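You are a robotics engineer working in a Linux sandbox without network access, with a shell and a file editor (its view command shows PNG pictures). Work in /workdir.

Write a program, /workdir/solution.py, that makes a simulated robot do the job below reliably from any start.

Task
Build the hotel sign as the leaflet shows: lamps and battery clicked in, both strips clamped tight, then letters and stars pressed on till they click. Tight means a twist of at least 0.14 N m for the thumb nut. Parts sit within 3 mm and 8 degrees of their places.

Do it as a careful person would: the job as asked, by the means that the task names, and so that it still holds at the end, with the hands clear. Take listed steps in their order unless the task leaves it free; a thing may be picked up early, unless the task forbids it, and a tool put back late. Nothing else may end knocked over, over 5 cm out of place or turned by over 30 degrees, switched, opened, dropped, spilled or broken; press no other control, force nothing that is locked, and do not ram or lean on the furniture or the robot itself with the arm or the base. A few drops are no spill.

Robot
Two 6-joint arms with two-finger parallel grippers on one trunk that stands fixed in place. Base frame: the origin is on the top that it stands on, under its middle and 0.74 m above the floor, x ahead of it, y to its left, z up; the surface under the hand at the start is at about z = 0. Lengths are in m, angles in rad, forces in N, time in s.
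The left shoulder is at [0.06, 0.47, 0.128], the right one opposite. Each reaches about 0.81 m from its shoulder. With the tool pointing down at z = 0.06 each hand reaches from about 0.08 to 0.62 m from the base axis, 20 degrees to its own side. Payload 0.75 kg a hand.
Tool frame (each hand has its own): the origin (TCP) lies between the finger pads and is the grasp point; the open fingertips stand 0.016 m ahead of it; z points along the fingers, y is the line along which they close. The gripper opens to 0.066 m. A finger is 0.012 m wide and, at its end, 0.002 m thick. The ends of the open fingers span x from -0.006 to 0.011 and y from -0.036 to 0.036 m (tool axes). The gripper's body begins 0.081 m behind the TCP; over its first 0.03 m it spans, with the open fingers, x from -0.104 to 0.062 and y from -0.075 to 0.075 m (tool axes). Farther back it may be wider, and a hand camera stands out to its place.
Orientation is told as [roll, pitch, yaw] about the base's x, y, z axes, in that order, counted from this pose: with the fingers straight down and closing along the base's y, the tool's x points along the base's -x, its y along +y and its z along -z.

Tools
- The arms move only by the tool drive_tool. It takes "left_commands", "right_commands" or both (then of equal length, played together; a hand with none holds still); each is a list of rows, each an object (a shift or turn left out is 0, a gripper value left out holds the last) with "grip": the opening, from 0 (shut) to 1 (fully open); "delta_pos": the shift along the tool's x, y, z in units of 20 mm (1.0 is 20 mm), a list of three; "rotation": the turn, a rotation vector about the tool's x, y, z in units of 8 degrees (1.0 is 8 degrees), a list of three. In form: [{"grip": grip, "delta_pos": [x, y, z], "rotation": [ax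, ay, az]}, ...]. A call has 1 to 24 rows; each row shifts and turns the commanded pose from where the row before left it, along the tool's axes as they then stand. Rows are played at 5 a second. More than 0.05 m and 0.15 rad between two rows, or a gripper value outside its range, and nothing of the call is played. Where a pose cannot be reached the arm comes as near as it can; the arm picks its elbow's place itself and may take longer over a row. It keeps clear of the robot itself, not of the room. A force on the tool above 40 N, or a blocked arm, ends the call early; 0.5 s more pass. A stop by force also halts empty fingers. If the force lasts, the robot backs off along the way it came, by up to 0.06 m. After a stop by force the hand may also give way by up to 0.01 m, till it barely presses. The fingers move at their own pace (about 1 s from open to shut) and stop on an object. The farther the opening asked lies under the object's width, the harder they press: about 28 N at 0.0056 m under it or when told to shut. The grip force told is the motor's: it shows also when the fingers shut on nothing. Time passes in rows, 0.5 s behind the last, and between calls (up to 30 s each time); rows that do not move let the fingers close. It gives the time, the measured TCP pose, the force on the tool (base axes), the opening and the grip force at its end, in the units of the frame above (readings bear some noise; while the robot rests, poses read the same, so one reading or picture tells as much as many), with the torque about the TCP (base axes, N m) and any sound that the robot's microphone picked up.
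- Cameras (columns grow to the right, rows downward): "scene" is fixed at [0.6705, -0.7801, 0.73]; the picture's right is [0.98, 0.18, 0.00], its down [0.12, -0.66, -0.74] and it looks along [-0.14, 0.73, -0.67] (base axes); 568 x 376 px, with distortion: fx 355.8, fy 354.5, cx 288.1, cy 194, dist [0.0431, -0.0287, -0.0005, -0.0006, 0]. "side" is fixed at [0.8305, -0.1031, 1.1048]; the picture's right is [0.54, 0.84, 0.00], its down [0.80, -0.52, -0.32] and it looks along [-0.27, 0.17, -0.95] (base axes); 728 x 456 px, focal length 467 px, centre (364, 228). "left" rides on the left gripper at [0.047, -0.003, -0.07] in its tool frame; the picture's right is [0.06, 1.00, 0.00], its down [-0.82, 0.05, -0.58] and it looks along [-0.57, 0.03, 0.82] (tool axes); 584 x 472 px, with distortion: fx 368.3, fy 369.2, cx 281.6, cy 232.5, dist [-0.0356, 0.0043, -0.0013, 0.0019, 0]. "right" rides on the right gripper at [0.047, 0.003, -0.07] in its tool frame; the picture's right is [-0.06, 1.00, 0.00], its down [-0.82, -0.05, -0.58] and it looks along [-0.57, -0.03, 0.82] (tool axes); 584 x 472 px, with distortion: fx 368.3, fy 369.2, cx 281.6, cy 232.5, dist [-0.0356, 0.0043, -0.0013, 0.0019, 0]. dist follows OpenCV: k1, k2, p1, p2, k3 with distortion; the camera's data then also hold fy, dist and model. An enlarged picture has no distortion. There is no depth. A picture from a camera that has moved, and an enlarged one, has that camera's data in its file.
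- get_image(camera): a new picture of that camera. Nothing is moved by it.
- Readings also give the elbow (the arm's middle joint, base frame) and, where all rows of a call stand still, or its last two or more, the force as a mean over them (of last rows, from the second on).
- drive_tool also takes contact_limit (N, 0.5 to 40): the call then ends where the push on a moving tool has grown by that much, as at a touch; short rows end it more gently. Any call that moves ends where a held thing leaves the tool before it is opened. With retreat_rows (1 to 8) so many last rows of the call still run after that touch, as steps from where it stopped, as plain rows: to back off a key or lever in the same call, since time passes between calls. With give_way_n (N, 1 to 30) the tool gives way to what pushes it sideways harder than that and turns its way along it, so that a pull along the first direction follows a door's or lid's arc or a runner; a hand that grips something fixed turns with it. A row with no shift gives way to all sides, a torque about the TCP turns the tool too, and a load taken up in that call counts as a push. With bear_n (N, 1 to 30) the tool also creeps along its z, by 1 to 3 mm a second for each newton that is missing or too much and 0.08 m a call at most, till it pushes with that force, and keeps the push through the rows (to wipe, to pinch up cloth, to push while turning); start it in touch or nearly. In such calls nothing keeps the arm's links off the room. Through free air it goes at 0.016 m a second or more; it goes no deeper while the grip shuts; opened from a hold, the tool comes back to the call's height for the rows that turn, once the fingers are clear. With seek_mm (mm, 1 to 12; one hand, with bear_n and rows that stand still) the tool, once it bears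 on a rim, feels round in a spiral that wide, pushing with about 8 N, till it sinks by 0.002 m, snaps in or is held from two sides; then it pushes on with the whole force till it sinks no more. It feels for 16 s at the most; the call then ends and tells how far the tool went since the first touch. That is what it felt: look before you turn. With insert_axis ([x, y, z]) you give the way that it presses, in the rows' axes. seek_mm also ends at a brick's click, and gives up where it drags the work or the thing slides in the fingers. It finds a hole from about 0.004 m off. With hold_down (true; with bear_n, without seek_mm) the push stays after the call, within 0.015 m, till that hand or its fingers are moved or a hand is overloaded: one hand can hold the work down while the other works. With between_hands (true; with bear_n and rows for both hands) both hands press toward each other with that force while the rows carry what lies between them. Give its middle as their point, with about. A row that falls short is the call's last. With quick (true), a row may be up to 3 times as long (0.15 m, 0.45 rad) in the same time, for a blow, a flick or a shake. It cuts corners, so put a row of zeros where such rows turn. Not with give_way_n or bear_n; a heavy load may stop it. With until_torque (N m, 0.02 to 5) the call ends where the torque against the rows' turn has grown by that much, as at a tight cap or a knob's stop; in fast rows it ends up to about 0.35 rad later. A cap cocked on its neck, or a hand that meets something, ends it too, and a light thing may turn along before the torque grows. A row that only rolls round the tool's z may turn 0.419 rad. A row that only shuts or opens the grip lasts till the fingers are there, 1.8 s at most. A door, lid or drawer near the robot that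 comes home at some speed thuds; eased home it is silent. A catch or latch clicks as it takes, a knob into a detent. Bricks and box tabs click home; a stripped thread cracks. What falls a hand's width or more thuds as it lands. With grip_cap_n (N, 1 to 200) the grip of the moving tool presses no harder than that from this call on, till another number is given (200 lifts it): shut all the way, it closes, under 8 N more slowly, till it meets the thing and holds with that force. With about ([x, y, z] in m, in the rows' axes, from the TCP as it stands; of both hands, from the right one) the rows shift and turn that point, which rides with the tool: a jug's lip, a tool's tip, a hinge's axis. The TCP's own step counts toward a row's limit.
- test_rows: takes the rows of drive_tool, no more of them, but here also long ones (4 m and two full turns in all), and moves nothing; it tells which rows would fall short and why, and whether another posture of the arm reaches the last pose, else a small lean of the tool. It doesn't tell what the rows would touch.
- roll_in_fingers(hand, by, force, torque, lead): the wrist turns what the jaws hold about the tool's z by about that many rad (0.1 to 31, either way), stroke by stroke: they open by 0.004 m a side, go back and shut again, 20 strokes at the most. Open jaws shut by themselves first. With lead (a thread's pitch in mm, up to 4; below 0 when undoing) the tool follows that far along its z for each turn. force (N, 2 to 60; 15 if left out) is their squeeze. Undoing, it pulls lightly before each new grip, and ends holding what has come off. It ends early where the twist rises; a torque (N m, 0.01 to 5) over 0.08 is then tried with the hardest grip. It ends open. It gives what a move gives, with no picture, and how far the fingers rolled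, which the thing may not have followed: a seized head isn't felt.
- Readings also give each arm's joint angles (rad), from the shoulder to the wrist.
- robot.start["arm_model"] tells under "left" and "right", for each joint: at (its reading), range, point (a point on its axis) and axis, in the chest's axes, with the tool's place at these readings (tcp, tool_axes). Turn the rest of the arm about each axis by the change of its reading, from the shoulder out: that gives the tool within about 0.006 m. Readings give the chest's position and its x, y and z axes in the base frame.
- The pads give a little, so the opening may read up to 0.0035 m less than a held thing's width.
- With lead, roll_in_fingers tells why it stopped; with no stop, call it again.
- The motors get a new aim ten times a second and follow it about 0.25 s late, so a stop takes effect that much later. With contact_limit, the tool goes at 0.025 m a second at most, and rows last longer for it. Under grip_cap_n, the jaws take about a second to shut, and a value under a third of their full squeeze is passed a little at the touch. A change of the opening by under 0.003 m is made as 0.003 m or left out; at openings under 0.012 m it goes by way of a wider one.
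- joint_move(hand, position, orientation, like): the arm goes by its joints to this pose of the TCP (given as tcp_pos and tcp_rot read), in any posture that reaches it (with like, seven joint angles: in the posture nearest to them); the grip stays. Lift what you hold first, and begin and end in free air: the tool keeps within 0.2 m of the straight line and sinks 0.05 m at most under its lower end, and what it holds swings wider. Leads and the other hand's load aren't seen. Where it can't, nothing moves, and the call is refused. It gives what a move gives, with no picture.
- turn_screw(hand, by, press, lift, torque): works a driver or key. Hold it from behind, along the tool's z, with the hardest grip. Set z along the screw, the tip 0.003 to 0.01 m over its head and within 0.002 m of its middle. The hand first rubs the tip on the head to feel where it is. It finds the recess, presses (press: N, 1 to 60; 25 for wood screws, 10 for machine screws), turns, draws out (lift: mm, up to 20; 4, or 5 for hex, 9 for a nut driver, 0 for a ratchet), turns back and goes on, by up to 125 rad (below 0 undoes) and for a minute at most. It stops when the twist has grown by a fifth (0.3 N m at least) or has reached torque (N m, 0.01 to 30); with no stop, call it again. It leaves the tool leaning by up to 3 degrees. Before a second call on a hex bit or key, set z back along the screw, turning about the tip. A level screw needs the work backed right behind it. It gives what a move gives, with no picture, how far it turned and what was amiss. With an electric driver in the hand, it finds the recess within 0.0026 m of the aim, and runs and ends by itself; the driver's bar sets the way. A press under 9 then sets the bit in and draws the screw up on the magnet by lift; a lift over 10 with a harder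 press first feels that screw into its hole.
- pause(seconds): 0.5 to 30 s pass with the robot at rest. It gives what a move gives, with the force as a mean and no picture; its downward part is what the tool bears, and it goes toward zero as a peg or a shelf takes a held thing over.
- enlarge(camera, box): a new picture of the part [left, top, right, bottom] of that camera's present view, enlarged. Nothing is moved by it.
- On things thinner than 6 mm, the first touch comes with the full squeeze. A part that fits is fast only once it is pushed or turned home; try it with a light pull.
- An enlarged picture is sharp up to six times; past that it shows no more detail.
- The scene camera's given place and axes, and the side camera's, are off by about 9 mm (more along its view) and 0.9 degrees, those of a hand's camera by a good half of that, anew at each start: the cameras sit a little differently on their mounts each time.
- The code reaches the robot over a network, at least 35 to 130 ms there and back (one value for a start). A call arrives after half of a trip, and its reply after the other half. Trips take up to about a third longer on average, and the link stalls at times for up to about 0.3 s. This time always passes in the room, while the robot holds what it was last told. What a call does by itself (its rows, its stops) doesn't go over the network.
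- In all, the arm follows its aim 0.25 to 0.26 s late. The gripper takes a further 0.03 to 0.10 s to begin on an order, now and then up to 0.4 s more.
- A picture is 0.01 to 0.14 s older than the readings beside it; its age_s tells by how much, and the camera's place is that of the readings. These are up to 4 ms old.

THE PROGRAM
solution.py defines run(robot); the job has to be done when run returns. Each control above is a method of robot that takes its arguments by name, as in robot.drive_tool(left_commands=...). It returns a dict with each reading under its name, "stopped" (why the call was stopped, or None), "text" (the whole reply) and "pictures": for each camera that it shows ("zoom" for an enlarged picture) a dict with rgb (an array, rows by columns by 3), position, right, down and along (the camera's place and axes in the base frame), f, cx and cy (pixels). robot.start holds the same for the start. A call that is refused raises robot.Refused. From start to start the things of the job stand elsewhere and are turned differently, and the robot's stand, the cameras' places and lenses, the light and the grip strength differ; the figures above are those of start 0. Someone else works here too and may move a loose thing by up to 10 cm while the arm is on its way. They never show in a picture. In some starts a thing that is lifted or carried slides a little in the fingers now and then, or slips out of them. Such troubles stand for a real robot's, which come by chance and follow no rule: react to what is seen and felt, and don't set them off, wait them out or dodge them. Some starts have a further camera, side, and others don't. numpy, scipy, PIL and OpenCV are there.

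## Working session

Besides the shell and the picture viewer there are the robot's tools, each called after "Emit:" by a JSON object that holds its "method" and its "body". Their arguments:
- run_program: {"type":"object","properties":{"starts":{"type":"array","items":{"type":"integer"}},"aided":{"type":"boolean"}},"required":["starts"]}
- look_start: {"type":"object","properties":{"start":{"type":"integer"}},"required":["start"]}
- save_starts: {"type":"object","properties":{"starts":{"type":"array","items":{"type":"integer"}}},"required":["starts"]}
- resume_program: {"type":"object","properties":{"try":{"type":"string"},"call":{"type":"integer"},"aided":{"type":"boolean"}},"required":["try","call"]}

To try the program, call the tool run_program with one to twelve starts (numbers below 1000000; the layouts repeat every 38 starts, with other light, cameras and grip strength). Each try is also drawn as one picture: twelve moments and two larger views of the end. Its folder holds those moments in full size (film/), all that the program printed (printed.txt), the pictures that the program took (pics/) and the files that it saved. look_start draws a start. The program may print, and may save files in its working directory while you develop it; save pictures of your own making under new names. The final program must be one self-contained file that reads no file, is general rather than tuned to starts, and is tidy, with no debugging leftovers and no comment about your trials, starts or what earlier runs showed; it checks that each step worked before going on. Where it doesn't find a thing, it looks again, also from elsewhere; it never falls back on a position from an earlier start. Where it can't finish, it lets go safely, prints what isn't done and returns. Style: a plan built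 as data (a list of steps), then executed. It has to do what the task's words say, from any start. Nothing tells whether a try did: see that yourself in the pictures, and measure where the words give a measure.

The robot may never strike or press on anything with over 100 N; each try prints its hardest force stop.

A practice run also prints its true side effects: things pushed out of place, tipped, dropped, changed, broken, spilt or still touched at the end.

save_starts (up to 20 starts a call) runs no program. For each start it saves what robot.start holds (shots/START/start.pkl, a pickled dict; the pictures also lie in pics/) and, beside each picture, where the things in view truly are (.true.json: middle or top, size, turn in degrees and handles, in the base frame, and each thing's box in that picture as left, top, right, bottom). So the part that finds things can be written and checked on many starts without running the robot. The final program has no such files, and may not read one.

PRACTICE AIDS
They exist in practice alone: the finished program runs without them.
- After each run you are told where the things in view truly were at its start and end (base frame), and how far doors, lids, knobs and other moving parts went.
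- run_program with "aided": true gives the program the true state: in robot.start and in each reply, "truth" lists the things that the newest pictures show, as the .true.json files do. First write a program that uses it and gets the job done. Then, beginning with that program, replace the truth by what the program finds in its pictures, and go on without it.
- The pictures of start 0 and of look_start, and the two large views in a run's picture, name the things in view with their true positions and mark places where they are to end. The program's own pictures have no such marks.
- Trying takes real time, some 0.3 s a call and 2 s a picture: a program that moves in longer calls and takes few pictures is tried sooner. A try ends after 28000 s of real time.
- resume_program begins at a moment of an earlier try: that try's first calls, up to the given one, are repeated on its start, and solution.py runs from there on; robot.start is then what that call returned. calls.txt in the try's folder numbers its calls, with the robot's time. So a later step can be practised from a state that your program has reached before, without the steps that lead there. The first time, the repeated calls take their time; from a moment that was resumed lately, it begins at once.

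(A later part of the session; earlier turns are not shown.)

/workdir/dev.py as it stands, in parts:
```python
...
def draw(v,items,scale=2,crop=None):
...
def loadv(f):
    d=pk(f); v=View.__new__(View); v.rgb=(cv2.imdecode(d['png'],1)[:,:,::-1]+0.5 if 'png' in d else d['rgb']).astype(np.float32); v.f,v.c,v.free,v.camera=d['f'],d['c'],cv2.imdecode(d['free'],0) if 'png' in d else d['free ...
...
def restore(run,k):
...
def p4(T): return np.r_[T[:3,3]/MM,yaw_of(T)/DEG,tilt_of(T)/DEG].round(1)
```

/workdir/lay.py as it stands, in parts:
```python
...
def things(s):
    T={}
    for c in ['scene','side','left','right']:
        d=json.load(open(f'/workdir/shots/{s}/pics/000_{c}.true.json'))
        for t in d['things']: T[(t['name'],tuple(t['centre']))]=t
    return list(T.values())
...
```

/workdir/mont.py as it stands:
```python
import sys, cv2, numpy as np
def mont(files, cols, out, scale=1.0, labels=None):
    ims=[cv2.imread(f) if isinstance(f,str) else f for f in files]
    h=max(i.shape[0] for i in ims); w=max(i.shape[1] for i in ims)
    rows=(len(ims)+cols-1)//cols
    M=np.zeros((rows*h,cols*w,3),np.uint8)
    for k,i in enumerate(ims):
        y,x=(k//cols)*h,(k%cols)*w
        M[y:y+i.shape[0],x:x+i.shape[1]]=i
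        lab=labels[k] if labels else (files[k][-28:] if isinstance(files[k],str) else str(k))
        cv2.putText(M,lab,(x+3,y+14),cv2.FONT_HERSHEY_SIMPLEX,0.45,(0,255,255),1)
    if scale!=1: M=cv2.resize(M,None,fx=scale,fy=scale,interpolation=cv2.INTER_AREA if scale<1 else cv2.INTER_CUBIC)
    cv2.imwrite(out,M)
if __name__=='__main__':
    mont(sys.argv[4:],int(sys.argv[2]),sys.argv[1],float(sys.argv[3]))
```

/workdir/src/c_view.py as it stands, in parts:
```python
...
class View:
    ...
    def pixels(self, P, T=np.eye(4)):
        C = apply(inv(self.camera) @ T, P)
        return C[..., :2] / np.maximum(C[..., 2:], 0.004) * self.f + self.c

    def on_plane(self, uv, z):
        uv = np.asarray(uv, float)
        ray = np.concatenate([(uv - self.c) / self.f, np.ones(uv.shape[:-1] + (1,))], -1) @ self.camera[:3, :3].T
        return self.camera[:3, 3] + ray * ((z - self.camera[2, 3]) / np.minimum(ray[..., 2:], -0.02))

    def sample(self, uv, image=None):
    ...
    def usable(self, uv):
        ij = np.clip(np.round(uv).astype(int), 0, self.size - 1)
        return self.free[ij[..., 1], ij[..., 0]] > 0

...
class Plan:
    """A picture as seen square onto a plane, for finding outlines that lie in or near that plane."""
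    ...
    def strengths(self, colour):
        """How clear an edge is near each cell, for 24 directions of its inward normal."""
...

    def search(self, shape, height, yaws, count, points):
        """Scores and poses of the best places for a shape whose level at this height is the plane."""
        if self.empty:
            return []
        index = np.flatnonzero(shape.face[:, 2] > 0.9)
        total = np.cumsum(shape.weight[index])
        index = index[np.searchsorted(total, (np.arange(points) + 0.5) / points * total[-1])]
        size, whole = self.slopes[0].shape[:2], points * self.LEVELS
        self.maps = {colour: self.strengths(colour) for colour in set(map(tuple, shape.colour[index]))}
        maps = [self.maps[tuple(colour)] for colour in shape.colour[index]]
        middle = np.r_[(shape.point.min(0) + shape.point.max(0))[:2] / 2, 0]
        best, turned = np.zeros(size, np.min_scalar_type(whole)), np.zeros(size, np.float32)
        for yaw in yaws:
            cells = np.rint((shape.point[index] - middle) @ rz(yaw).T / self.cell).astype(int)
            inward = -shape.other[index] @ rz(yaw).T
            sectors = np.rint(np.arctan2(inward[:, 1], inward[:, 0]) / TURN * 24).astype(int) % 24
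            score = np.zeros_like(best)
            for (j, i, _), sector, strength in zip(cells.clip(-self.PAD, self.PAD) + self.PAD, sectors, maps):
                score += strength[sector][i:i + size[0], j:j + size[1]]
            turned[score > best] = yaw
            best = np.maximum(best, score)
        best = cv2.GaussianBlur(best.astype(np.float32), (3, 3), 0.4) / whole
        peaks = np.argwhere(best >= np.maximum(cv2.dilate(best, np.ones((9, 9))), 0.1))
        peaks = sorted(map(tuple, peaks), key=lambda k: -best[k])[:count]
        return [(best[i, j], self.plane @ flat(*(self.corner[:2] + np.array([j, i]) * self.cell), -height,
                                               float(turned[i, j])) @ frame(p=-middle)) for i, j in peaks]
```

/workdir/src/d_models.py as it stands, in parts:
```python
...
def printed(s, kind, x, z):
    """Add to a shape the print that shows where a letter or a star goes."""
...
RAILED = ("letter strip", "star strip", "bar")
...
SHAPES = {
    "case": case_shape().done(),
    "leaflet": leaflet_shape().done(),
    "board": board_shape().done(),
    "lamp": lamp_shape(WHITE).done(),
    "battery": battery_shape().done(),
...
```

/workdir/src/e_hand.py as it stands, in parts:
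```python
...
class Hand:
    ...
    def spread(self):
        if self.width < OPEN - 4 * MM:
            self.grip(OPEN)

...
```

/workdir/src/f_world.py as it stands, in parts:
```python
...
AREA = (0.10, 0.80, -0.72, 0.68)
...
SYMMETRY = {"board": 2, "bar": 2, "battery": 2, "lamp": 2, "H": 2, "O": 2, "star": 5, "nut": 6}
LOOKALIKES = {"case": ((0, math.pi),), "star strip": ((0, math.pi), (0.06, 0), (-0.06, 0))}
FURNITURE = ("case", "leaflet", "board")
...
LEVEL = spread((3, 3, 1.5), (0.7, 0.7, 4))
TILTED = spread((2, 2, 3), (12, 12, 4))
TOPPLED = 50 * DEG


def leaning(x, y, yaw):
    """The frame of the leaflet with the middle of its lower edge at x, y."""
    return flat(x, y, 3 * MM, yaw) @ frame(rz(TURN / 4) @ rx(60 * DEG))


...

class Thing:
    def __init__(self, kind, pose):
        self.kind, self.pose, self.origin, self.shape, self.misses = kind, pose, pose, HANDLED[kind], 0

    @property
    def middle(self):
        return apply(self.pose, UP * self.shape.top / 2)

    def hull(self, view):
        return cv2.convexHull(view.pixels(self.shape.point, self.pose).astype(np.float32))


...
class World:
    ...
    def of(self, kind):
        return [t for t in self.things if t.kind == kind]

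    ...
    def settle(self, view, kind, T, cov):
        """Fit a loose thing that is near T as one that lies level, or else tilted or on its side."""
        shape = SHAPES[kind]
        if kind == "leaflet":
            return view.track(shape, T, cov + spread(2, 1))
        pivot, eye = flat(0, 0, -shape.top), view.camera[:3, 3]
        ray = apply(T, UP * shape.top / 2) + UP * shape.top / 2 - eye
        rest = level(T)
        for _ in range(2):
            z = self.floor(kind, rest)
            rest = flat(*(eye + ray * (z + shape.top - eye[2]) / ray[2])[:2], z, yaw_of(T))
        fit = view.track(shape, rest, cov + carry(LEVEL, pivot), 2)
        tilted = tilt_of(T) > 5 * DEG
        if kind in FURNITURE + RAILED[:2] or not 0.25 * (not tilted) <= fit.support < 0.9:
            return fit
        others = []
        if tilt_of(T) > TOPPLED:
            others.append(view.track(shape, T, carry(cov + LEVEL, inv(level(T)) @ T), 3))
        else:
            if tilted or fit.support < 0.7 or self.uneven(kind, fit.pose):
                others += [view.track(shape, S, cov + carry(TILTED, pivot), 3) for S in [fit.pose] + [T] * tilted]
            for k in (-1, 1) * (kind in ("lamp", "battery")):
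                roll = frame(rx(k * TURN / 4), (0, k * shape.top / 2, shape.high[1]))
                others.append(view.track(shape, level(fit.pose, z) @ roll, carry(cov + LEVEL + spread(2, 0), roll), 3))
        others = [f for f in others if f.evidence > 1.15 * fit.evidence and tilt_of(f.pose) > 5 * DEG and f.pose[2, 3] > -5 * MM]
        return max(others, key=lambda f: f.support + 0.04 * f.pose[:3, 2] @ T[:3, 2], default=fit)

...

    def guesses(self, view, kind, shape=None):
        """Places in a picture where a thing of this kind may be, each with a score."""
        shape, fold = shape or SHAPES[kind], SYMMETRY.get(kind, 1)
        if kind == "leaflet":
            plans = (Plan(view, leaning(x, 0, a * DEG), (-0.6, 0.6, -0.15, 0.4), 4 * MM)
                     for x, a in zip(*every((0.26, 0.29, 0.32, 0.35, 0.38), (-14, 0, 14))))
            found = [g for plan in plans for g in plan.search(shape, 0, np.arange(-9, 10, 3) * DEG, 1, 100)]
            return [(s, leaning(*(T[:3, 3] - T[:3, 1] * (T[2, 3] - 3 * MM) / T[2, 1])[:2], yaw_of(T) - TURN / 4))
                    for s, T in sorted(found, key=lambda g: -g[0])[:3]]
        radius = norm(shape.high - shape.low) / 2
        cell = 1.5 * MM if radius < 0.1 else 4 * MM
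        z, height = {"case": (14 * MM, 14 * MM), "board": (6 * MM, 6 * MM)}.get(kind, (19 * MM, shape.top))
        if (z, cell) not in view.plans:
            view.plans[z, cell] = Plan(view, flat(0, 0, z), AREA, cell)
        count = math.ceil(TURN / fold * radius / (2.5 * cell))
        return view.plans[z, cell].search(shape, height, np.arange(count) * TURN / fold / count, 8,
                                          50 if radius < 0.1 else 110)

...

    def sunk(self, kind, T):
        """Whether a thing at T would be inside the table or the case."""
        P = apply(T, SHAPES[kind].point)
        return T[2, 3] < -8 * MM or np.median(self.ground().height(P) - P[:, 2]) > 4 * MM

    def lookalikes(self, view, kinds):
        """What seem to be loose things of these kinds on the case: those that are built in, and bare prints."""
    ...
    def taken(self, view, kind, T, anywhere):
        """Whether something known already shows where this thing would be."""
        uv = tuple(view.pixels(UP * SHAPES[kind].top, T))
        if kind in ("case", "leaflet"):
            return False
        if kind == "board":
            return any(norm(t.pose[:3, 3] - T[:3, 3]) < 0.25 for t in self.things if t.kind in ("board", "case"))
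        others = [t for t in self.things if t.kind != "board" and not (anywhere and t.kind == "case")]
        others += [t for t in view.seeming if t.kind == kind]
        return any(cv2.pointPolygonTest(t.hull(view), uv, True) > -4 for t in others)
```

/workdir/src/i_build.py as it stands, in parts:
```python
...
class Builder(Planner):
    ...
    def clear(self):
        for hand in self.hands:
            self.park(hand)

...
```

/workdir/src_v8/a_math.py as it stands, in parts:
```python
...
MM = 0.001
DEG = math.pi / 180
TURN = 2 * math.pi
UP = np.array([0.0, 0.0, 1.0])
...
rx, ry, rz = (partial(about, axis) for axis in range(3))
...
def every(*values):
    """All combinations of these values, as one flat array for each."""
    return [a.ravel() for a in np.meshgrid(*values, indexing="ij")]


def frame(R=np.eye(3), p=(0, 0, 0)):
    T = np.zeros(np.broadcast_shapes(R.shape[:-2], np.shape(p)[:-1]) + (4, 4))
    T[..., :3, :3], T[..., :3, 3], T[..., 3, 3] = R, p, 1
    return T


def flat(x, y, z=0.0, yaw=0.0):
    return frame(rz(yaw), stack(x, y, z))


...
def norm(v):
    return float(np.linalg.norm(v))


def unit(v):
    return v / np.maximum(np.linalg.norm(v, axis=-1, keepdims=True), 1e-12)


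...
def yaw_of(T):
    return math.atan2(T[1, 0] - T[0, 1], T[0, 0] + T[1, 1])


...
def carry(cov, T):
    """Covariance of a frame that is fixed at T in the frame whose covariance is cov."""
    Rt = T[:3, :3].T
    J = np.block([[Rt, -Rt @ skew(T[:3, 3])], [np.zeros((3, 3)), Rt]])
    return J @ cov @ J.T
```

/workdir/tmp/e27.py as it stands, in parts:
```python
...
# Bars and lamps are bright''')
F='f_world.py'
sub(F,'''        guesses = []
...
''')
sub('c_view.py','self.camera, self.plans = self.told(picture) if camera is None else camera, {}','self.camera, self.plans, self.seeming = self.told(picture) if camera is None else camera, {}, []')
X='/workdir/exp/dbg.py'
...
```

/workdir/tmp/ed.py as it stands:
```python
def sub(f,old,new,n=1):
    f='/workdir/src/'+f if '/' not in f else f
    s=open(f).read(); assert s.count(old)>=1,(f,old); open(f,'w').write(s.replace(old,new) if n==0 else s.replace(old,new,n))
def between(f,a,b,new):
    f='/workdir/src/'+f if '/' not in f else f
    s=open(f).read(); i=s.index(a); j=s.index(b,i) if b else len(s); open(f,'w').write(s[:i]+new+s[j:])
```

```bash
cd /workdir && grep -v '^     ' runs/027_start15/log.txt > tmp/l15.txt; sed -n 13,14p tmp/l15.txt | cut -c1-900; grep -n "find.*star strip [01]\|STEP\|TROUBLE\|route star\|find.* star 0" tmp/l15.txt | cut -c1-260 | head -60; ls shots/15 shots/15/pics
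```

```text
  find {'star strip': 1, 'bar': 2, 'battery': 1, 'nut': 2, 'lamp': 4, 'H': 1, 'O': 1, 'T': 1, 'E': 1, 'L': 1, 'star': 3} lamp 0.99/1.00 [415 255   6   2   0] | lamp 0.98/1.00 [475 274   6 119   0] | E 0.95/1.00 [434 191   7  11   0] | H 0.94/1.00 [548 214   7 174   0] | bar 0.93/1.00 [ 462 -323   14   90    6] | battery 0.95/1.00 [ 567 -325    6   75    1] | lamp 0.98/0.98 [552 135   7  84   1] | T 0.95/1.00 [664 314   6 105   0] | lamp 0.95/1.00 [343 210   0 121   0] | L 0.94/1.00 [516  63   4 -92  13] | bar 0.89/1.00 [ 463 -377   13   90    1] | O 0.93/0.85 [612  61   0  34   9] | star 0.88/1.00 [489 196   7  18   0] | star 0.86/1.00 [373  62   0  65  12] | star 0.85/1.00 [569 290   6  10   0] | nut 0.86/1.00 [ 651 -377    7   47    0] | nut 0.86/1.00 [ 652 -325    7   48    0]
  shots v007 v008 v009 v010 v011 v012 v013 v014 v015 v016
1:STEP 0 look round call 0 t 0.0 cpu 1 MB 115
13:  find {'star strip': 1, 'bar': 2, 'battery': 1, 'nut': 2, 'lamp': 4, 'H': 1, 'O': 1, 'T': 1, 'E': 1, 'L': 1, 'star': 3} lamp 0.99/1.00 [415 255   6   2   0] | lamp 0.98/1.00 [475 274   6 119   0] | E 0.95/1.00 [434 191   7  11   0] | H 0.94/1.00 [548 214  
45:STEP 1 set the case within reach call 57 t 72.8 cpu 28 MB 238
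53:STEP 2 click in a lamp call 94 t 112.6 cpu 34 MB 240
67:STEP 3 click in a lamp call 123 t 140.9 cpu 37 MB 240
84:STEP 4 click in a lamp call 168 t 189.8 cpu 41 MB 240
102:STEP 5 click in a lamp call 214 t 242.9 cpu 44 MB 240
114:STEP 6 set the case within reach call 243 t 274.0 cpu 47 MB 240
116:STEP 7 click in the battery call 243 t 274.0 cpu 48 MB 240
128:STEP 8 lay on the letter strip call 269 t 304.7 cpu 50 MB 240
144:STEP 9 lay on the star strip call 296 t 328.4 cpu 54 MB 240
211:  find {'star strip': 1} star strip 0.78/0.69 [ 527 -523   17  180    1]
213:  route star strip [ 527 -523   17  180    1] ('right', 'lean', 27, 'open', 65, 'tip', [-2, 0, 2], 'elbow 1.79')
227:STEP 10 lay on a clamp bar call 376 t 413.2 cpu 66 MB 240
249:STEP 11 lay on a clamp bar call 426 t 460.8 cpu 71 MB 240
264:STEP 12 put on a thumb nut call 455 t 486.6 cpu 75 MB 240
279:STEP 13 tighten that nut call 481 t 515.9 cpu 78 MB 240
296:STEP 14 put on a thumb nut call 551 t 694.6 cpu 88 MB 240
356:!!! TROUBLE in enter the nut doesn't go on v246
375:  find {'star': 1} star 0.83/0.94 [378  66   2  64  12]
432:!!! TROUBLE in enter the nut doesn't go on v310
451:  find {'star': 1} star 0.81/0.92 [379  66   1  65  12]
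511:!!! TROUBLE in enter the nut doesn't go on v377
572:STEP 15 tighten that nut call 1026 t 1078.5 cpu 180 MB 240
587:STEP 16 set the case within reach call 1090 t 1248.9 cpu 187 MB 240
589:STEP 17 press on the H call 1090 t 1248.9 cpu 188 MB 254
613:STEP 18 press on the O call 1143 t 1302.7 cpu 197 MB 254
626:!!! TROUBLE in enter the arm was stopped on its way v468
659:STEP 19 press on the T call 1227 t 1393.2 cpu 209 MB 254
679:STEP 20 press on the E call 1277 t 1454.8 cpu 215 MB 254
699:STEP 21 press on the L call 1329 t 1512.6 cpu 221 MB 254
722:STEP 22 press on the star call 1387 t 1572.9 cpu 228 MB 254
723:  route star [499 211   0  26  15] ('left', 'lean', 8, 'open', 47, 'tip', [3, -2, 6], 'elbow 1.14')
724:!!! TROUBLE in see_thing the star isn't where it was v533
726:  find {'star': 2} star 0.90/1.00 [490 204   6  19   0] | star 0.77/0.97 [764  42   5  36  34]
728:  route star [490 204   6  19   0] ('left', 'lean', 22, 'open', 47, 'tip', [1, -3, 6], 'elbow 1.03')
733:  route star [325 367   0   0   0] ('left', 'lean', 22, 'open', 47, 'tip', [-3, 0, 6], 'elbow 2.11')
784:STEP 23 press on the star call 1534 t 1725.5 cpu 254 MB 254
785:  route star [578 292   5  -2   7] ('left', 'lean', 22, 'open', 47, 'tip', [3, -1, 6], 'elbow 1.20')
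787:  route star [571 294  10   9   0] ('left', 'lean', 28, 'open', 47, 'tip', [3, -1, 6], 'elbow 1.12')
792:  route star [325 367   0   0   0] ('left', 'lean', 28, 'open', 47, 'tip', [3, -1, 6], 'elbow 2.27')
807:STEP 24 press on the star call 1583 t 1773.3 cpu 262 MB 254
808:  route star [764  42   5  36  34] None
809:  route star [764  42   5  36  34] None
810:!!! TROUBLE in pick no way is seen to bring the star to its place v605
816:  route star [764  42   5  36  34] None
817:  route star [764  42   5  36  34] None
818:!!! TROUBLE in pick no way is seen to bring the star to its place v609
830:  route star [764  42   5  36  34] None
831:  route star [764  42   5  36  34] None
832:!!! TROUBLE in pick no way is seen to bring the star to its place v617
838:  route star [764  42   5  36  34] None
839:  route star [764  42   5  36  34] None
840:!!! TROUBLE in pick no way is seen to bring the star to its place v621
846:  route star [764  42   5  36  34] None
847:  route star [764  42   5  36  34] None
848:!!! TROUBLE in pick no way is seen to bring the star to its place v625
857:  route star [764  42   5  36  34] None
858:  route star [764  42   5  36  34] None
859:!!! TROUBLE in pick no way is seen to bring the star to its place v631
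shots/15:
pics
start.pkl

shots/15/pics:
000_left.json
000_left.png
000_left.true.json
000_right.json
000_right.png
000_right.true.json
000_scene.json
000_scene.png
000_scene.true.json
000_side.json
000_side.png
000_side.true.json
```

```bash
cd /workdir && python3 mont.py tmp/m.png 3 1.0 runs/027_start15/v00[7-9]_*.jpg runs/027_start15/v01[01]_*.jpg runs/027_start15/v535*.jpg && sed -n 626,660p tmp/l15.txt | cut -c1-200
```

```text
!!! TROUBLE in enter the arm was stopped on its way v468
  onward 1.6 ([363, -157, 0, 180, 0], 'REST', 'lean', 14, 'elbow 1.30') tip [-0.1 -0.   2.6] firm [0.1]
   case 0.83 [440.5 -79.3   0.  -71.    0.1] err [ 0.1  0.5 -0.9  1.4 -0.6  0.3] v469
  find {'star': 1} 
  shots v470
  find {'star': 1} 
  shots v471
  find {'star': 1} 
  shots v472
  find {'star': 1} 
  shots v473
  find {'star': 1} 
  shots v474
  find {'star': 1} 
  shots v475
  find {'star': 1} 
  shots v476
  find {'star': 1} 
  shots v477
  find {'star': 1} 
  shots v478
  route O [ 368 -157    0  179    1] ('right', 'lean', 7, 'open', 55, 'tip', [0, 0, 8], 'elbow 1.35')
  thing 0.87 [ 365.5 -155.7    0.4  179.6    0.4] change [ 2.1 -0.8  0.5 -1.3 -0.4  0.2] v479
  thing 0.67 [ 365.2 -155.4   -0.2  180.     0.1] change [ 0.3 -0.3 -0.6  0.  -0.4  0.3] v480
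  load 0.85 K [ 2.7 -0.1 22.2] v481
  onward 0.2 ([392, -47, 27, 109, 0], 'SEAT', 'lean', 8, 'elbow 1.00') tip [ 0.3 -0.1  6.8] firm [0.1]
  sight 0.69 rel [-11.3  -0.3  81.2  -0.9   0.2   0.1] K [ 2.6  0.1 22.2] case 0.76 [440.3 -79.1  -0.  -71.1   0. ] v482
  sight 0.51 rel [-1.2 -0.7 25.1  0.1  0.9 -0.1] K [ 2.4  0.1 22.4] case 0.76 [440.4 -78.9   0.1 -71.1   0.2] v483
  sight 0.54 rel [-0.2 -0.3 14.   0.1  0.  -0.1] K [ 2.3  0.1 22.4] case 0.80 [439.5 -78.7  -0.  -71.1   0.2] v484
  sight 0.54 rel [-1.2 -1.  10.8 -0.3  2.9  0.3] K [ 1.2  0.5 23.1] case 0.78 [439.  -79.2  -0.1 -71.2   0.2] v485
  sight 0.53 rel [-0.1 -0.2 10.5 -0.   2.7  0.1] K [ 1.1  0.5 23.5] case 0.79 [439.2 -79.2   0.1 -71.2   0.2] v486
  sight 0.59 rel [-0.7 -0.1  3.6 -0.6  2.4 -0. ] K [ 1.1  0.5 23.6] case 0.79 [439.  -79.1   0.  -71.2   0.2] v487
  KEPT O [-46. -35.  27. 180.   0.] v488
STEP 19 press on the T call 1227 t 1393.2 cpu 209 MB 254
  route T [671 315   6 109   9] ('left', 'lean', 30, 'open', 25, 'tip', [0, -2, 7], 'elbow 0.98')
```

View /workdir/tmp/m.png

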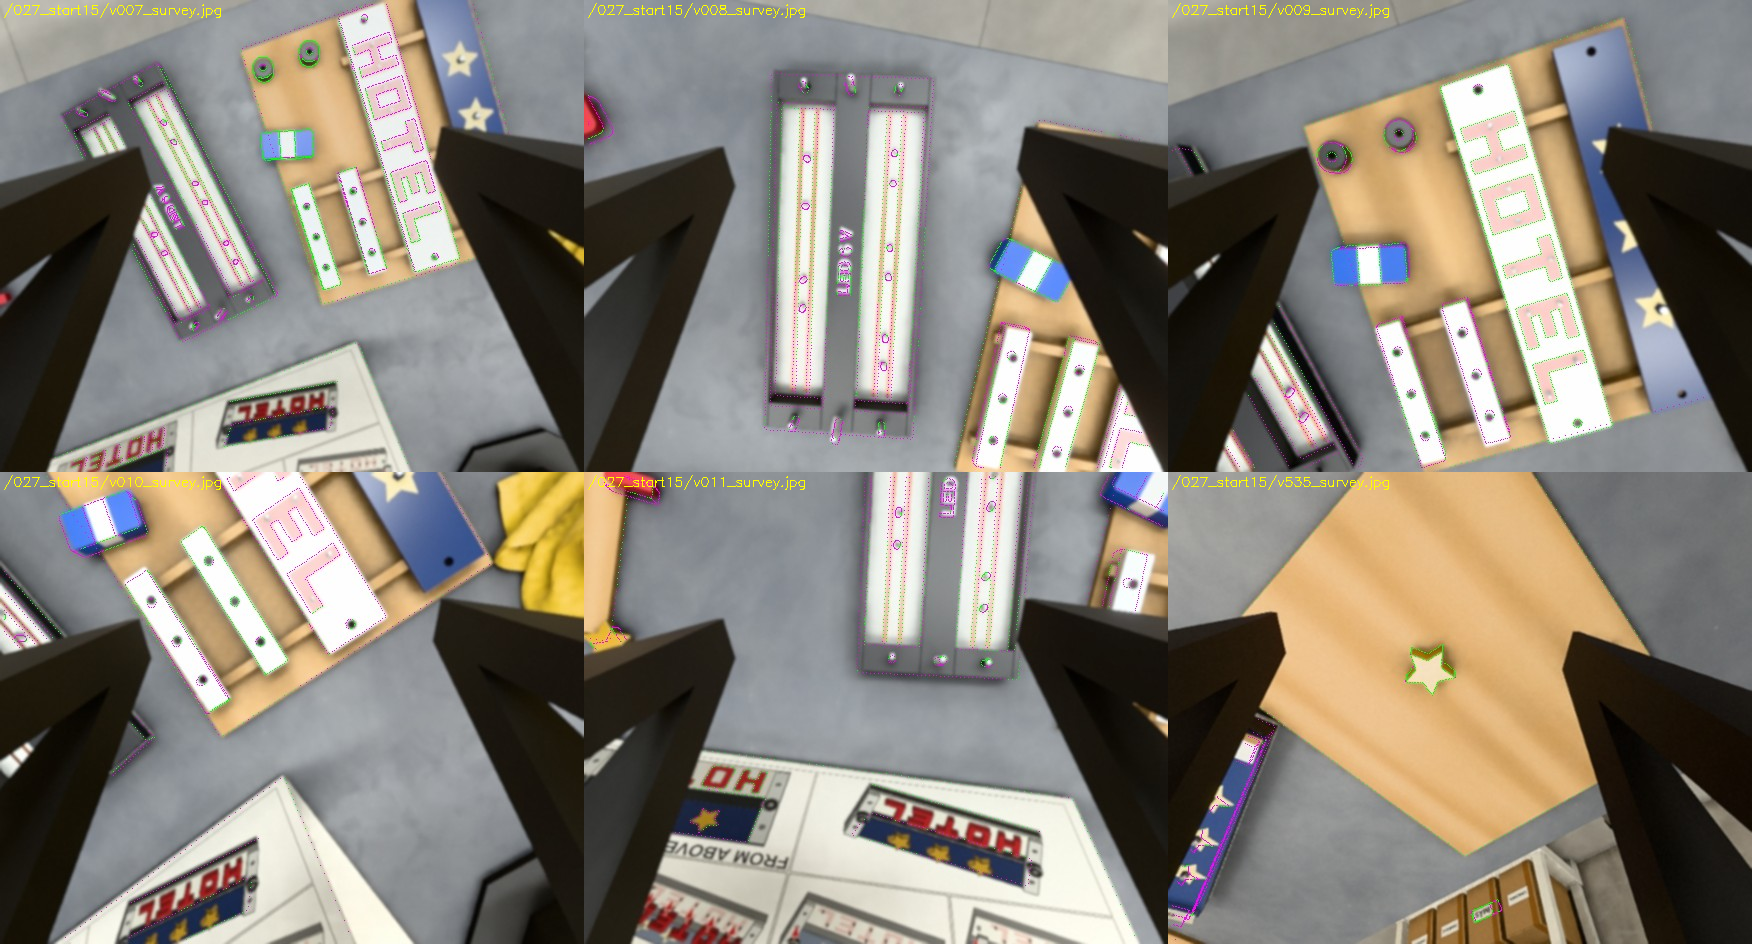

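```bash
cd /workdir && cp -r src src_v9 && export PYTHONPATH=$PYTHONPATH:. && cat > tmp/e1.py <<'EOF'
from tmp.ed import *
between('c_view.py','    def search(self, shape, height, yaws, count, points):','        best = cv2.GaussianBlur(best.astype','''    def search(self, shape, height, yaws, count, points, lie=np.eye(3)):
        """Scores and poses of the best places for a shape, turned by lie, whose level at this height is the plane."""
        if self.empty:
            return []
        P, face, other = shape.point @ lie.T, shape.face @ lie.T, shape.other @ lie.T
        across = np.cross(shape.along @ lie.T, UP)
        across *= -np.sign((across * (other + face * ~shape.printed[:, None])).sum(1, keepdims=True))
        shows = (face[:, 2] > 0.1) != (other[:, 2] > 0.1) & ~shape.printed
        total = np.cumsum(shape.weight * shows * np.linalg.norm(across, axis=1))
        index = np.searchsorted(total, (np.arange(points) + 0.5) / points * total[-1])
        size, whole = self.slopes[0].shape[:2], points * self.LEVELS
        self.maps = {colour: self.strengths(colour) for colour in set(map(tuple, shape.colour[index]))}
        maps = [self.maps[tuple(colour)] for colour in shape.colour[index]]
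        middle = np.r_[(P.min(0) + P.max(0))[:2] / 2, height]
        best, turned = np.zeros(size, np.min_scalar_type(whole)), np.zeros(size, np.float32)
        for yaw in yaws:
            cells = np.rint((P[index] - middle) @ rz(yaw).T / self.cell).astype(int)
            inward = across[index] @ rz(yaw).T
            sectors = np.rint(np.arctan2(inward[:, 1], inward[:, 0]) / TURN * 24).astype(int) % 24
            score = np.zeros_like(best)
            for (j, i, _), sector, strength in zip(cells.clip(-self.PAD, self.PAD) + self.PAD, sectors, maps):
                score += strength[sector][i:i + size[0], j:j + size[1]]
            turned[score > best] = yaw
            best = np.maximum(best, score)
''')
sub('c_view.py','''        return [(best[i, j], self.plane @ flat(*(self.corner[:2] + np.array([j, i]) * self.cell), -height,
                                               float(turned[i, j])) @ frame(p=-middle)) for i, j in peaks]''','''        return [(best[i, j], self.plane @ flat(*(self.corner[:2] + np.array([j, i]) * self.cell), 0, float(turned[i, j]))
                 @ frame(lie, -middle)) for i, j in peaks]''')
EOF
cat tmp/ed.py; python3 tmp/e1.py; sed -n 200,240p src/c_view.py; cat tmp/t27.py
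```

```text
def sub(f,old,new,n=1):
    f='/workdir/src/'+f if '/' not in f else f
    s=open(f).read(); assert s.count(old)>=1,(f,old); open(f,'w').write(s.replace(old,new) if n==0 else s.replace(old,new,n))
def between(f,a,b,new):
    f='/workdir/src/'+f if '/' not in f else f
    s=open(f).read(); i=s.index(a); j=s.index(b,i) if b else len(s); open(f,'w').write(s[:i]+new+s[j:])
                clear = np.sqrt(np.clip((across - 1.2 * along - 2) / 20, 0, 1))
                clear = cv2.convertScaleAbs(clear + cv2.dilate(clear, np.ones((3, 3))), alpha=self.LEVELS / 2)
                self.maps[colour].append(np.pad(clear, self.PAD))
        return self.maps[colour]

    def search(self, shape, height, yaws, count, points, lie=np.eye(3)):
        """Scores and poses of the best places for a shape, turned by lie, whose level at this height is the plane."""
        if self.empty:
            return []
        P, face, other = shape.point @ lie.T, shape.face @ lie.T, shape.other @ lie.T
        across = np.cross(shape.along @ lie.T, UP)
        across *= -np.sign((across * (other + face * ~shape.printed[:, None])).sum(1, keepdims=True))
        shows = (face[:, 2] > 0.1) != (other[:, 2] > 0.1) & ~shape.printed
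        total = np.cumsum(shape.weight * shows * np.linalg.norm(across, axis=1))
        index = np.searchsorted(total, (np.arange(points) + 0.5) / points * total[-1])
        size, whole = self.slopes[0].shape[:2], points * self.LEVELS
        self.maps = {colour: self.strengths(colour) for colour in set(map(tuple, shape.colour[index]))}
        maps = [self.maps[tuple(colour)] for colour in shape.colour[index]]
        middle = np.r_[(P.min(0) + P.max(0))[:2] / 2, height]
        best, turned = np.zeros(size, np.min_scalar_type(whole)), np.zeros(size, np.float32)
        for yaw in yaws:
            cells = np.rint((P[index] - middle) @ rz(yaw).T / self.cell).astype(int)
            inward = across[index] @ rz(yaw).T
            sectors = np.rint(np.arctan2(inward[:, 1], inward[:, 0]) / TURN * 24).astype(int) % 24
            score = np.zeros_like(best)
            for (j, i, _), sector, strength in zip(cells.clip(-self.PAD, self.PAD) + self.PAD, sectors, maps):
                score += strength[sector][i:i + size[0], j:j + size[1]]
            turned[score > best] = yaw
            best = np.maximum(best, score)
        best = cv2.GaussianBlur(best.astype(np.float32), (3, 3), 0.4) / whole
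        peaks = np.argwhere(best >= np.maximum(cv2.dilate(best, np.ones((9, 9))), 0.1))
        peaks = sorted(map(tuple, peaks), key=lambda k: -best[k])[:count]
        return [(best[i, j], self.plane @ flat(*(self.corner[:2] + np.array([j, i]) * self.cell), 0, float(turned[i, j]))
                 @ frame(lie, -middle)) for i, j in peaks]
from dev import *
b=restore('027_start8',9); w=b.world
w.things=[t for t in w.things if t.kind!='star strip']
for n in (105,106,107,108,109,110):
    v,poses=loadv(glob.glob('runs/027_start8/v%03d*.pkl'%n)[0])
    print(n)
    for s,T in w.guesses(v,'star strip')[:3]:
        f=w.settle(v,'star strip',T,spread((3,3,8),0))
        g=v.track(SHAPES['star strip'],f.pose,spread((3,3,8),(10,3,2)),3)
        print('  %.2f'%s,p4(T),'%.2f/%.2f'%(f.support,f.share),p4(f.pose),'%.2f/%.2f'%(g.support,g.share),p4(g.pose),w.taken(v,'star strip',T,True))
```

```bash
cd /workdir && export PYTHONPATH=$PYTHONPATH:. && cat > tmp/e2.py <<'EOF'
from tmp.ed import *
sub('c_view.py','shows = (face[:, 2] > 0.1) != (other[:, 2] > 0.1) & ~shape.printed','shows = (face[:, 2] > 0.1) ^ ((other[:, 2] > 0.1) & ~shape.printed)')
sub('c_view.py','''    def on_plane(self, uv, z):
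        uv = np.asarray(uv, float)
        ray = np.concatenate([(uv - self.c) / self.f, np.ones(uv.shape[:-1] + (1,))], -1) @ self.camera[:3, :3].T
        return self.camera[:3, 3] + ray * ((z - self.camera[2, 3]) / np.minimum(ray[..., 2:], -0.02))
''','''    def plan(self, z, area, cell):
        if (z, cell) not in self.plans:
            self.plans[z, cell] = Plan(self, flat(0, 0, z), area, cell)
        return self.plans[z, cell]

    def looks_down_on(self, point):
        return unit(point - self.camera[:3, 3])[2] < -0.55
''')
sub('f_world.py','''TILTED = spread((2, 2, 3), (12, 12, 4))
TOPPLED = 50 * DEG
''','''TOPPLED = 50 * DEG
''')
sub('f_world.py','''class Thing:
''','''def lies_of(kind):
    """How a thing may be turned after a fall."""
    rolls = np.array([25, 45, 90, -25, -45, -90][:3 if SYMMETRY.get(kind, 1) % 2 == 0 else 6]) * DEG
    lies = rx(rolls) if kind == "nut" else np.concatenate([rx(rolls), ry(rolls)])
    return [lie for lie in lies if np.ptp(SHAPES[kind].point @ lie[2]) < 0.056]


class Thing:
''')
sub('f_world.py','''        if kind in FURNITURE + RAILED[:2] or not 0.25 * (not tilted) <= fit.support < 0.9:
            return fit
        others = []
''','''        if kind in FURNITURE or not 0.25 * (not tilted) <= fit.support < (0.75 if kind in RAILED[:2] else 0.9):
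            return fit
        others, tilting = [], spread((2, 2, 3), (*np.minimum(0.6 / shape.high[::-1], 12), 4))
''')
sub('f_world.py','cov + carry(TILTED, pivot), 3)','cov + carry(tilting, pivot), 3)')
between('f_world.py','    def guesses(self, view, kind, shape=None):','    def sunk(self, kind, T):','''    def guesses(self, view, kind, shape=None, fallen=False):
        """Places in a picture where a thing of this kind may be, each with a score."""
        shape = shape or SHAPES[kind]
        if kind == "leaflet":
            plans = (Plan(view, leaning(x, 0, a * DEG), (-0.6, 0.6, -0.15, 0.4), 4 * MM)
                     for x, a in zip(*every((0.26, 0.29, 0.32, 0.35, 0.38), (-14, 0, 14))))
            found = [g for plan in plans for g in plan.search(shape, 0, np.arange(-9, 10, 3) * DEG, 1, 100)]
            return [(s, leaning(*(T[:3, 3] - T[:3, 1] * (T[2, 3] - 3 * MM) / T[2, 1])[:2], yaw_of(T) - TURN / 4))
                    for s, T in sorted(found, key=lambda g: -g[0])[:3]]
        radius, span = norm(shape.high - shape.low) / 2, TURN / (1 if fallen else SYMMETRY.get(kind, 1))
        cell, points = (1.5 * MM, 50) if radius < 0.1 else (4 * MM, 110)
        yaws = np.linspace(0, span, math.ceil(span * radius / (2.5 * cell)), endpoint=False)
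        if fallen:
            return [g for z in (13 * MM, 36 * MM) for lie in lies_of(kind)
                    for g in view.plan(z, AREA, cell).search(shape, lie[2, 2] * shape.top / 2, yaws, 2, points, lie)]
        z, height = {"case": (14 * MM, 14 * MM), "board": (6 * MM, 6 * MM)}.get(kind, (19 * MM, shape.top))
        return view.plan(z, AREA, cell).search(shape, height, yaws, 8, points)

    def find(self, views, wanted, doubt=spread(0, 0), anywhere=False, fallen=False):
        """Look in these pictures for so many more things of each kind, and note them."""
        guesses, kinds = [], [kind for kind in wanted if wanted[kind] > 0]
        for view in views:
            view.seeming = self.lookalikes(view, kinds) if anywhere else []
            guesses += [(score, kind, view, T) for kind in kinds for score, T in self.guesses(view, kind, fallen=fallen)
                        if score > 0.3 and not self.taken(view, kind, T, anywhere)]
            view.plans.clear()
        fits, tried = [], dict.fromkeys(wanted, 0)
        for score, kind, view, T in sorted(guesses, key=lambda g: -g[0]):
            if tried[kind] < 4 + 3 * wanted[kind]:
                tried[kind] += 1
                fit = self.settle(view, kind, T, doubt)
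                for x, yaw in LOOKALIKES.get(kind, ()):
                    other = self.settle(view, kind, fit.pose @ flat(x, 0, 0, yaw), doubt)
                    fit = other if other.support > fit.support and other.evidence > 0.7 * fit.evidence else fit
                whole = fit.share > 0.3 if kind in FURNITURE else fit.share > 0.6 and not self.sunk(kind, fit.pose)
                if fit.support > 0.6 and whole:
                    fits.append((fit.support * min(fit.share, 1) ** 0.35 * fit.evidence ** 0.15, kind, view, fit))
        wanted, found = dict(wanted), []
        for _, kind, view, fit in sorted(fits, key=lambda f: -f[0]):
            if wanted[kind] > 0 and not self.taken(view, kind, fit.pose, anywhere):
                wanted[kind] -= 1
                found.append(Thing(kind, fit.pose))
                self.things.append(found[-1])
                found[-1].fit = fit
        return found

    def verify(self, views, thing):
        """Correct the pose of a loose thing from a picture, or forget the thing if it doesn't show there."""
        for view in views:
            fit = self.settle(view, thing.kind, thing.pose, spread((4, 4, 2.5), (0.5, 0.5, 2)))
            if fit.support > 0.55 and fit.share > 0.2:
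                thing.pose = fit.pose
                return True
        self.things.remove(thing)
        return False

    def doubtful(self, view):
        """The loose things that a picture should show but doesn't."""
        shown = [t for t in self.things if t.kind not in ("case", "leaflet") and view.looks_down_on(t.middle)
                 and view.usable(view.pixels(t.shape.point, t.pose)).mean() > (0.4 if t.kind == "board" else 0.8)]
        return [t for t in shown if self.settle(view, t.kind, t.pose, spread(2, 2)).support < 0.55]

''')
sub('f_world.py','''        """Whether something known already shows where this thing would be."""
        uv = tuple(view.pixels(UP * SHAPES[kind].top, T))
''','''        """Whether something known already shows where this thing would be, or the room behind the table."""
        uv = tuple(view.pixels(UP * SHAPES[kind].top, T))
''')
sub('f_world.py','''        return any(cv2.pointPolygonTest(t.hull(view), uv, True) > -4 for t in others)''','''        return not view.looks_down_on(T[:3, 3]) or any(cv2.pointPolygonTest(t.hull(view), uv, True) > -4 for t in others)''')
EOF
python3 tmp/e2.py; grep -n "on_plane" src/*.py exp/dbg.py dev.py; cat > tmp/t28.py <<'EOF'
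from dev import *
import sys
def test(run,step,kind,ns,drop=1):
    b=restore(run,step); w=b.world
    old=w.of(kind)[:drop]
    w.things=[t for t in w.things if t not in old]
    ims=[]
    for n in ns:
        fs=glob.glob('runs/%s/v%03d*.pkl'%(run,n))
        v,poses=loadv(fs[0]); t0=time.time()
        gs=sorted(w.guesses(v,kind,fallen=True),key=lambda g:-g[0]); t1=time.time()
        out=w.find([v],{kind:1},spread(5,3),True,True)
        print(n,fs[0][-12:],'%.1fs %.1fs'%(t1-t0,time.time()-t1),[('%.2f'%s,p4(T).round().astype(int).tolist()) for s,T in gs[:3]],[('%.2f/%.2f'%(o.fit.support,o.fit.share),p4(o.pose)) for o in out])
        ims.append(draw(v,[(o.shape,o.pose) for o in out],1))
        for o in out: w.things.remove(o)
    return ims
ims=test('027_start8',9,'star strip',range(104,111))
ims+=test('027_start16',int(sys.argv[1]),'nut',range(189,197))
for i,im in enumerate(ims): cv2.imwrite('tmp/t%02d.png'%i,im)
EOF
grep "STEP\|TROUBLE" runs/027_start16/log.txt | tail -12 | cut -c1-150; python3 tmp/t28.py 12
```

```text
STEP 11 lay on a clamp bar call 360 t 391.3 cpu 62 MB 235
STEP 12 put on a thumb nut call 409 t 439.8 cpu 67 MB 235
STEP 13 tighten that nut call 450 t 476.4 cpu 75 MB 235
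STEP 14 put on a thumb nut call 515 t 648.9 cpu 83 MB 235
!!! TROUBLE in see_laid the nut hasn't come down on its seat v186
!!! TROUBLE in see_thing the nut isn't where it was v196
!!! TROUBLE in see_thing the nut isn't where it was v201
!!! TROUBLE in see_thing the nut isn't where it was v210
!!! TROUBLE in see_thing the nut isn't where it was v218
!!! TROUBLE in see_thing the nut isn't where it was v223
!!! TROUBLE in pick no way is seen to bring the nut to its place v226
!!! TROUBLE in see_thing the nut isn't where it was v263
104 104_case.pkl 0.5s 4.9s [('0.60', [482, -24, 13, 92, 90]), ('0.60', [486, -24, 13, 92, 90]), ('0.57', [470, -40, 36, 92, 90])] [('0.64/0.89', array([484.1, -94.7,  22.7, -85.5, 115.1]))]
105 5_survey.pkl 0.5s 4.9s [('0.59', [474, -58, 13, 92, 90]), ('0.59', [478, -58, 13, 92, 90]), ('0.59', [470, -22, 13, 92, 90])] [('0.60/1.00', array([485.1, -58.2,  11.7, -86.5,  45.8]))]
106 6_survey.pkl 0.4s 4.6s [('0.62', [494, -82, 13, 92, 90]), ('0.62', [498, -82, 13, 92, 90]), ('0.56', [490, -86, 36, 92, 90])] [('0.78/0.73', array([478.1, -74.2,  36.5, -89.9,  51.4]))]
107 7_survey.pkl 0.7s 5.0s [('0.65', [478, -44, 11, 92, 45]), ('0.64', [462, 4, 13, 92, 90]), ('0.64', [466, 4, 13, 92, 90])] [('0.74/0.89', array([479. , -76.1,  35.3, -90.3,  50.9]))]
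108 8_survey.pkl 0.4s 4.5s [('0.60', [492, -82, 13, 92, 90]), ('0.60', [496, -82, 13, 92, 90]), ('0.57', [492, -78, 36, 92, 90])] [('0.88/0.75', array([478. , -74. ,  35.6, -90. ,  51.1]))]
109 9_survey.pkl 0.5s 4.2s [('0.51', [478, -34, 13, 92, 90]), ('0.51', [482, -34, 13, 92, 90]), ('0.48', [468, -26, 36, 92, 90])] [('0.61/0.62', array([489.6, -96.5,   7.1, -73. ,  87.4]))]
110 0_survey.pkl 0.4s 5.3s [('0.51', [473, -74, 11, -88, 25]), ('0.49', [475, -74, 11, -88, 25]), ('0.49', [476, -72, 34, -88, 45])] []
189 9_survey.pkl 0.1s 0.1s [('0.89', [329, 74, 31, 83, 45]), ('0.88', [337, 73, 30, -97, 25]), ('0.84', [314, 69, 8, 97, 45])] []
190 0_survey.pkl 0.2s 0.6s [('0.73', [418, -192, 36, 83, 90]), ('0.73', [406, -255, 13, 69, 90]), ('0.72', [331, 60, 36, 28, 90])] [('0.62/0.99', array([402.6, 112.4,   7.7, -30.8,  32.3]))]
191 1_survey.pkl 0.1s 0.1s [('0.89', [316, 69, 8, 97, 45]), ('0.88', [330, 74, 31, 83, 45]), ('0.86', [337, 74, 30, -83, 25])] []
192 2_survey.pkl 0.2s 0.5s [('0.81', [326, 180, 13, 0, 90]), ('0.73', [334, 84, 36, 14, 90]), ('0.73', [405, 116, 7, 0, 25])] []
193 3_survey.pkl 0.1s 0.2s [('0.77', [332, 132, 36, 0, 90]), ('0.75', [328, 121, 8, -83, 45]), ('0.74', [330, 84, 36, 14, 90])] []
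194 4_survey.pkl 0.2s 0.2s [('0.76', [482, -176, 31, -166, 45]), ('0.74', [562, 137, 31, -14, 45]), ('0.72', [484, -221, 8, -166, 45])] []
195 5_survey.pkl 0.1s 0.7s [('0.77', [420, 120, 30, -55, 25]), ('0.77', [422, 121, 31, -55, 45]), ('0.73', [409, 113, 8, -55, 45])] [('0.74/1.00', array([401.9, 106.1,  -3.2, -54.3,  26. ]))]
196 _trouble.pkl 0.2s 0.3s [('0.74', [386, -156, 36, 0, 90]), ('0.73', [382, -226, 13, 0, 90]), ('0.73', [393, 94, 13, 0, 90])] []
```

```bash
cd /workdir && python3 mont.py tmp/m.png 4 0.85 tmp/t0[7-9].png tmp/t1[0-4].png
```

```text
(no output)
```

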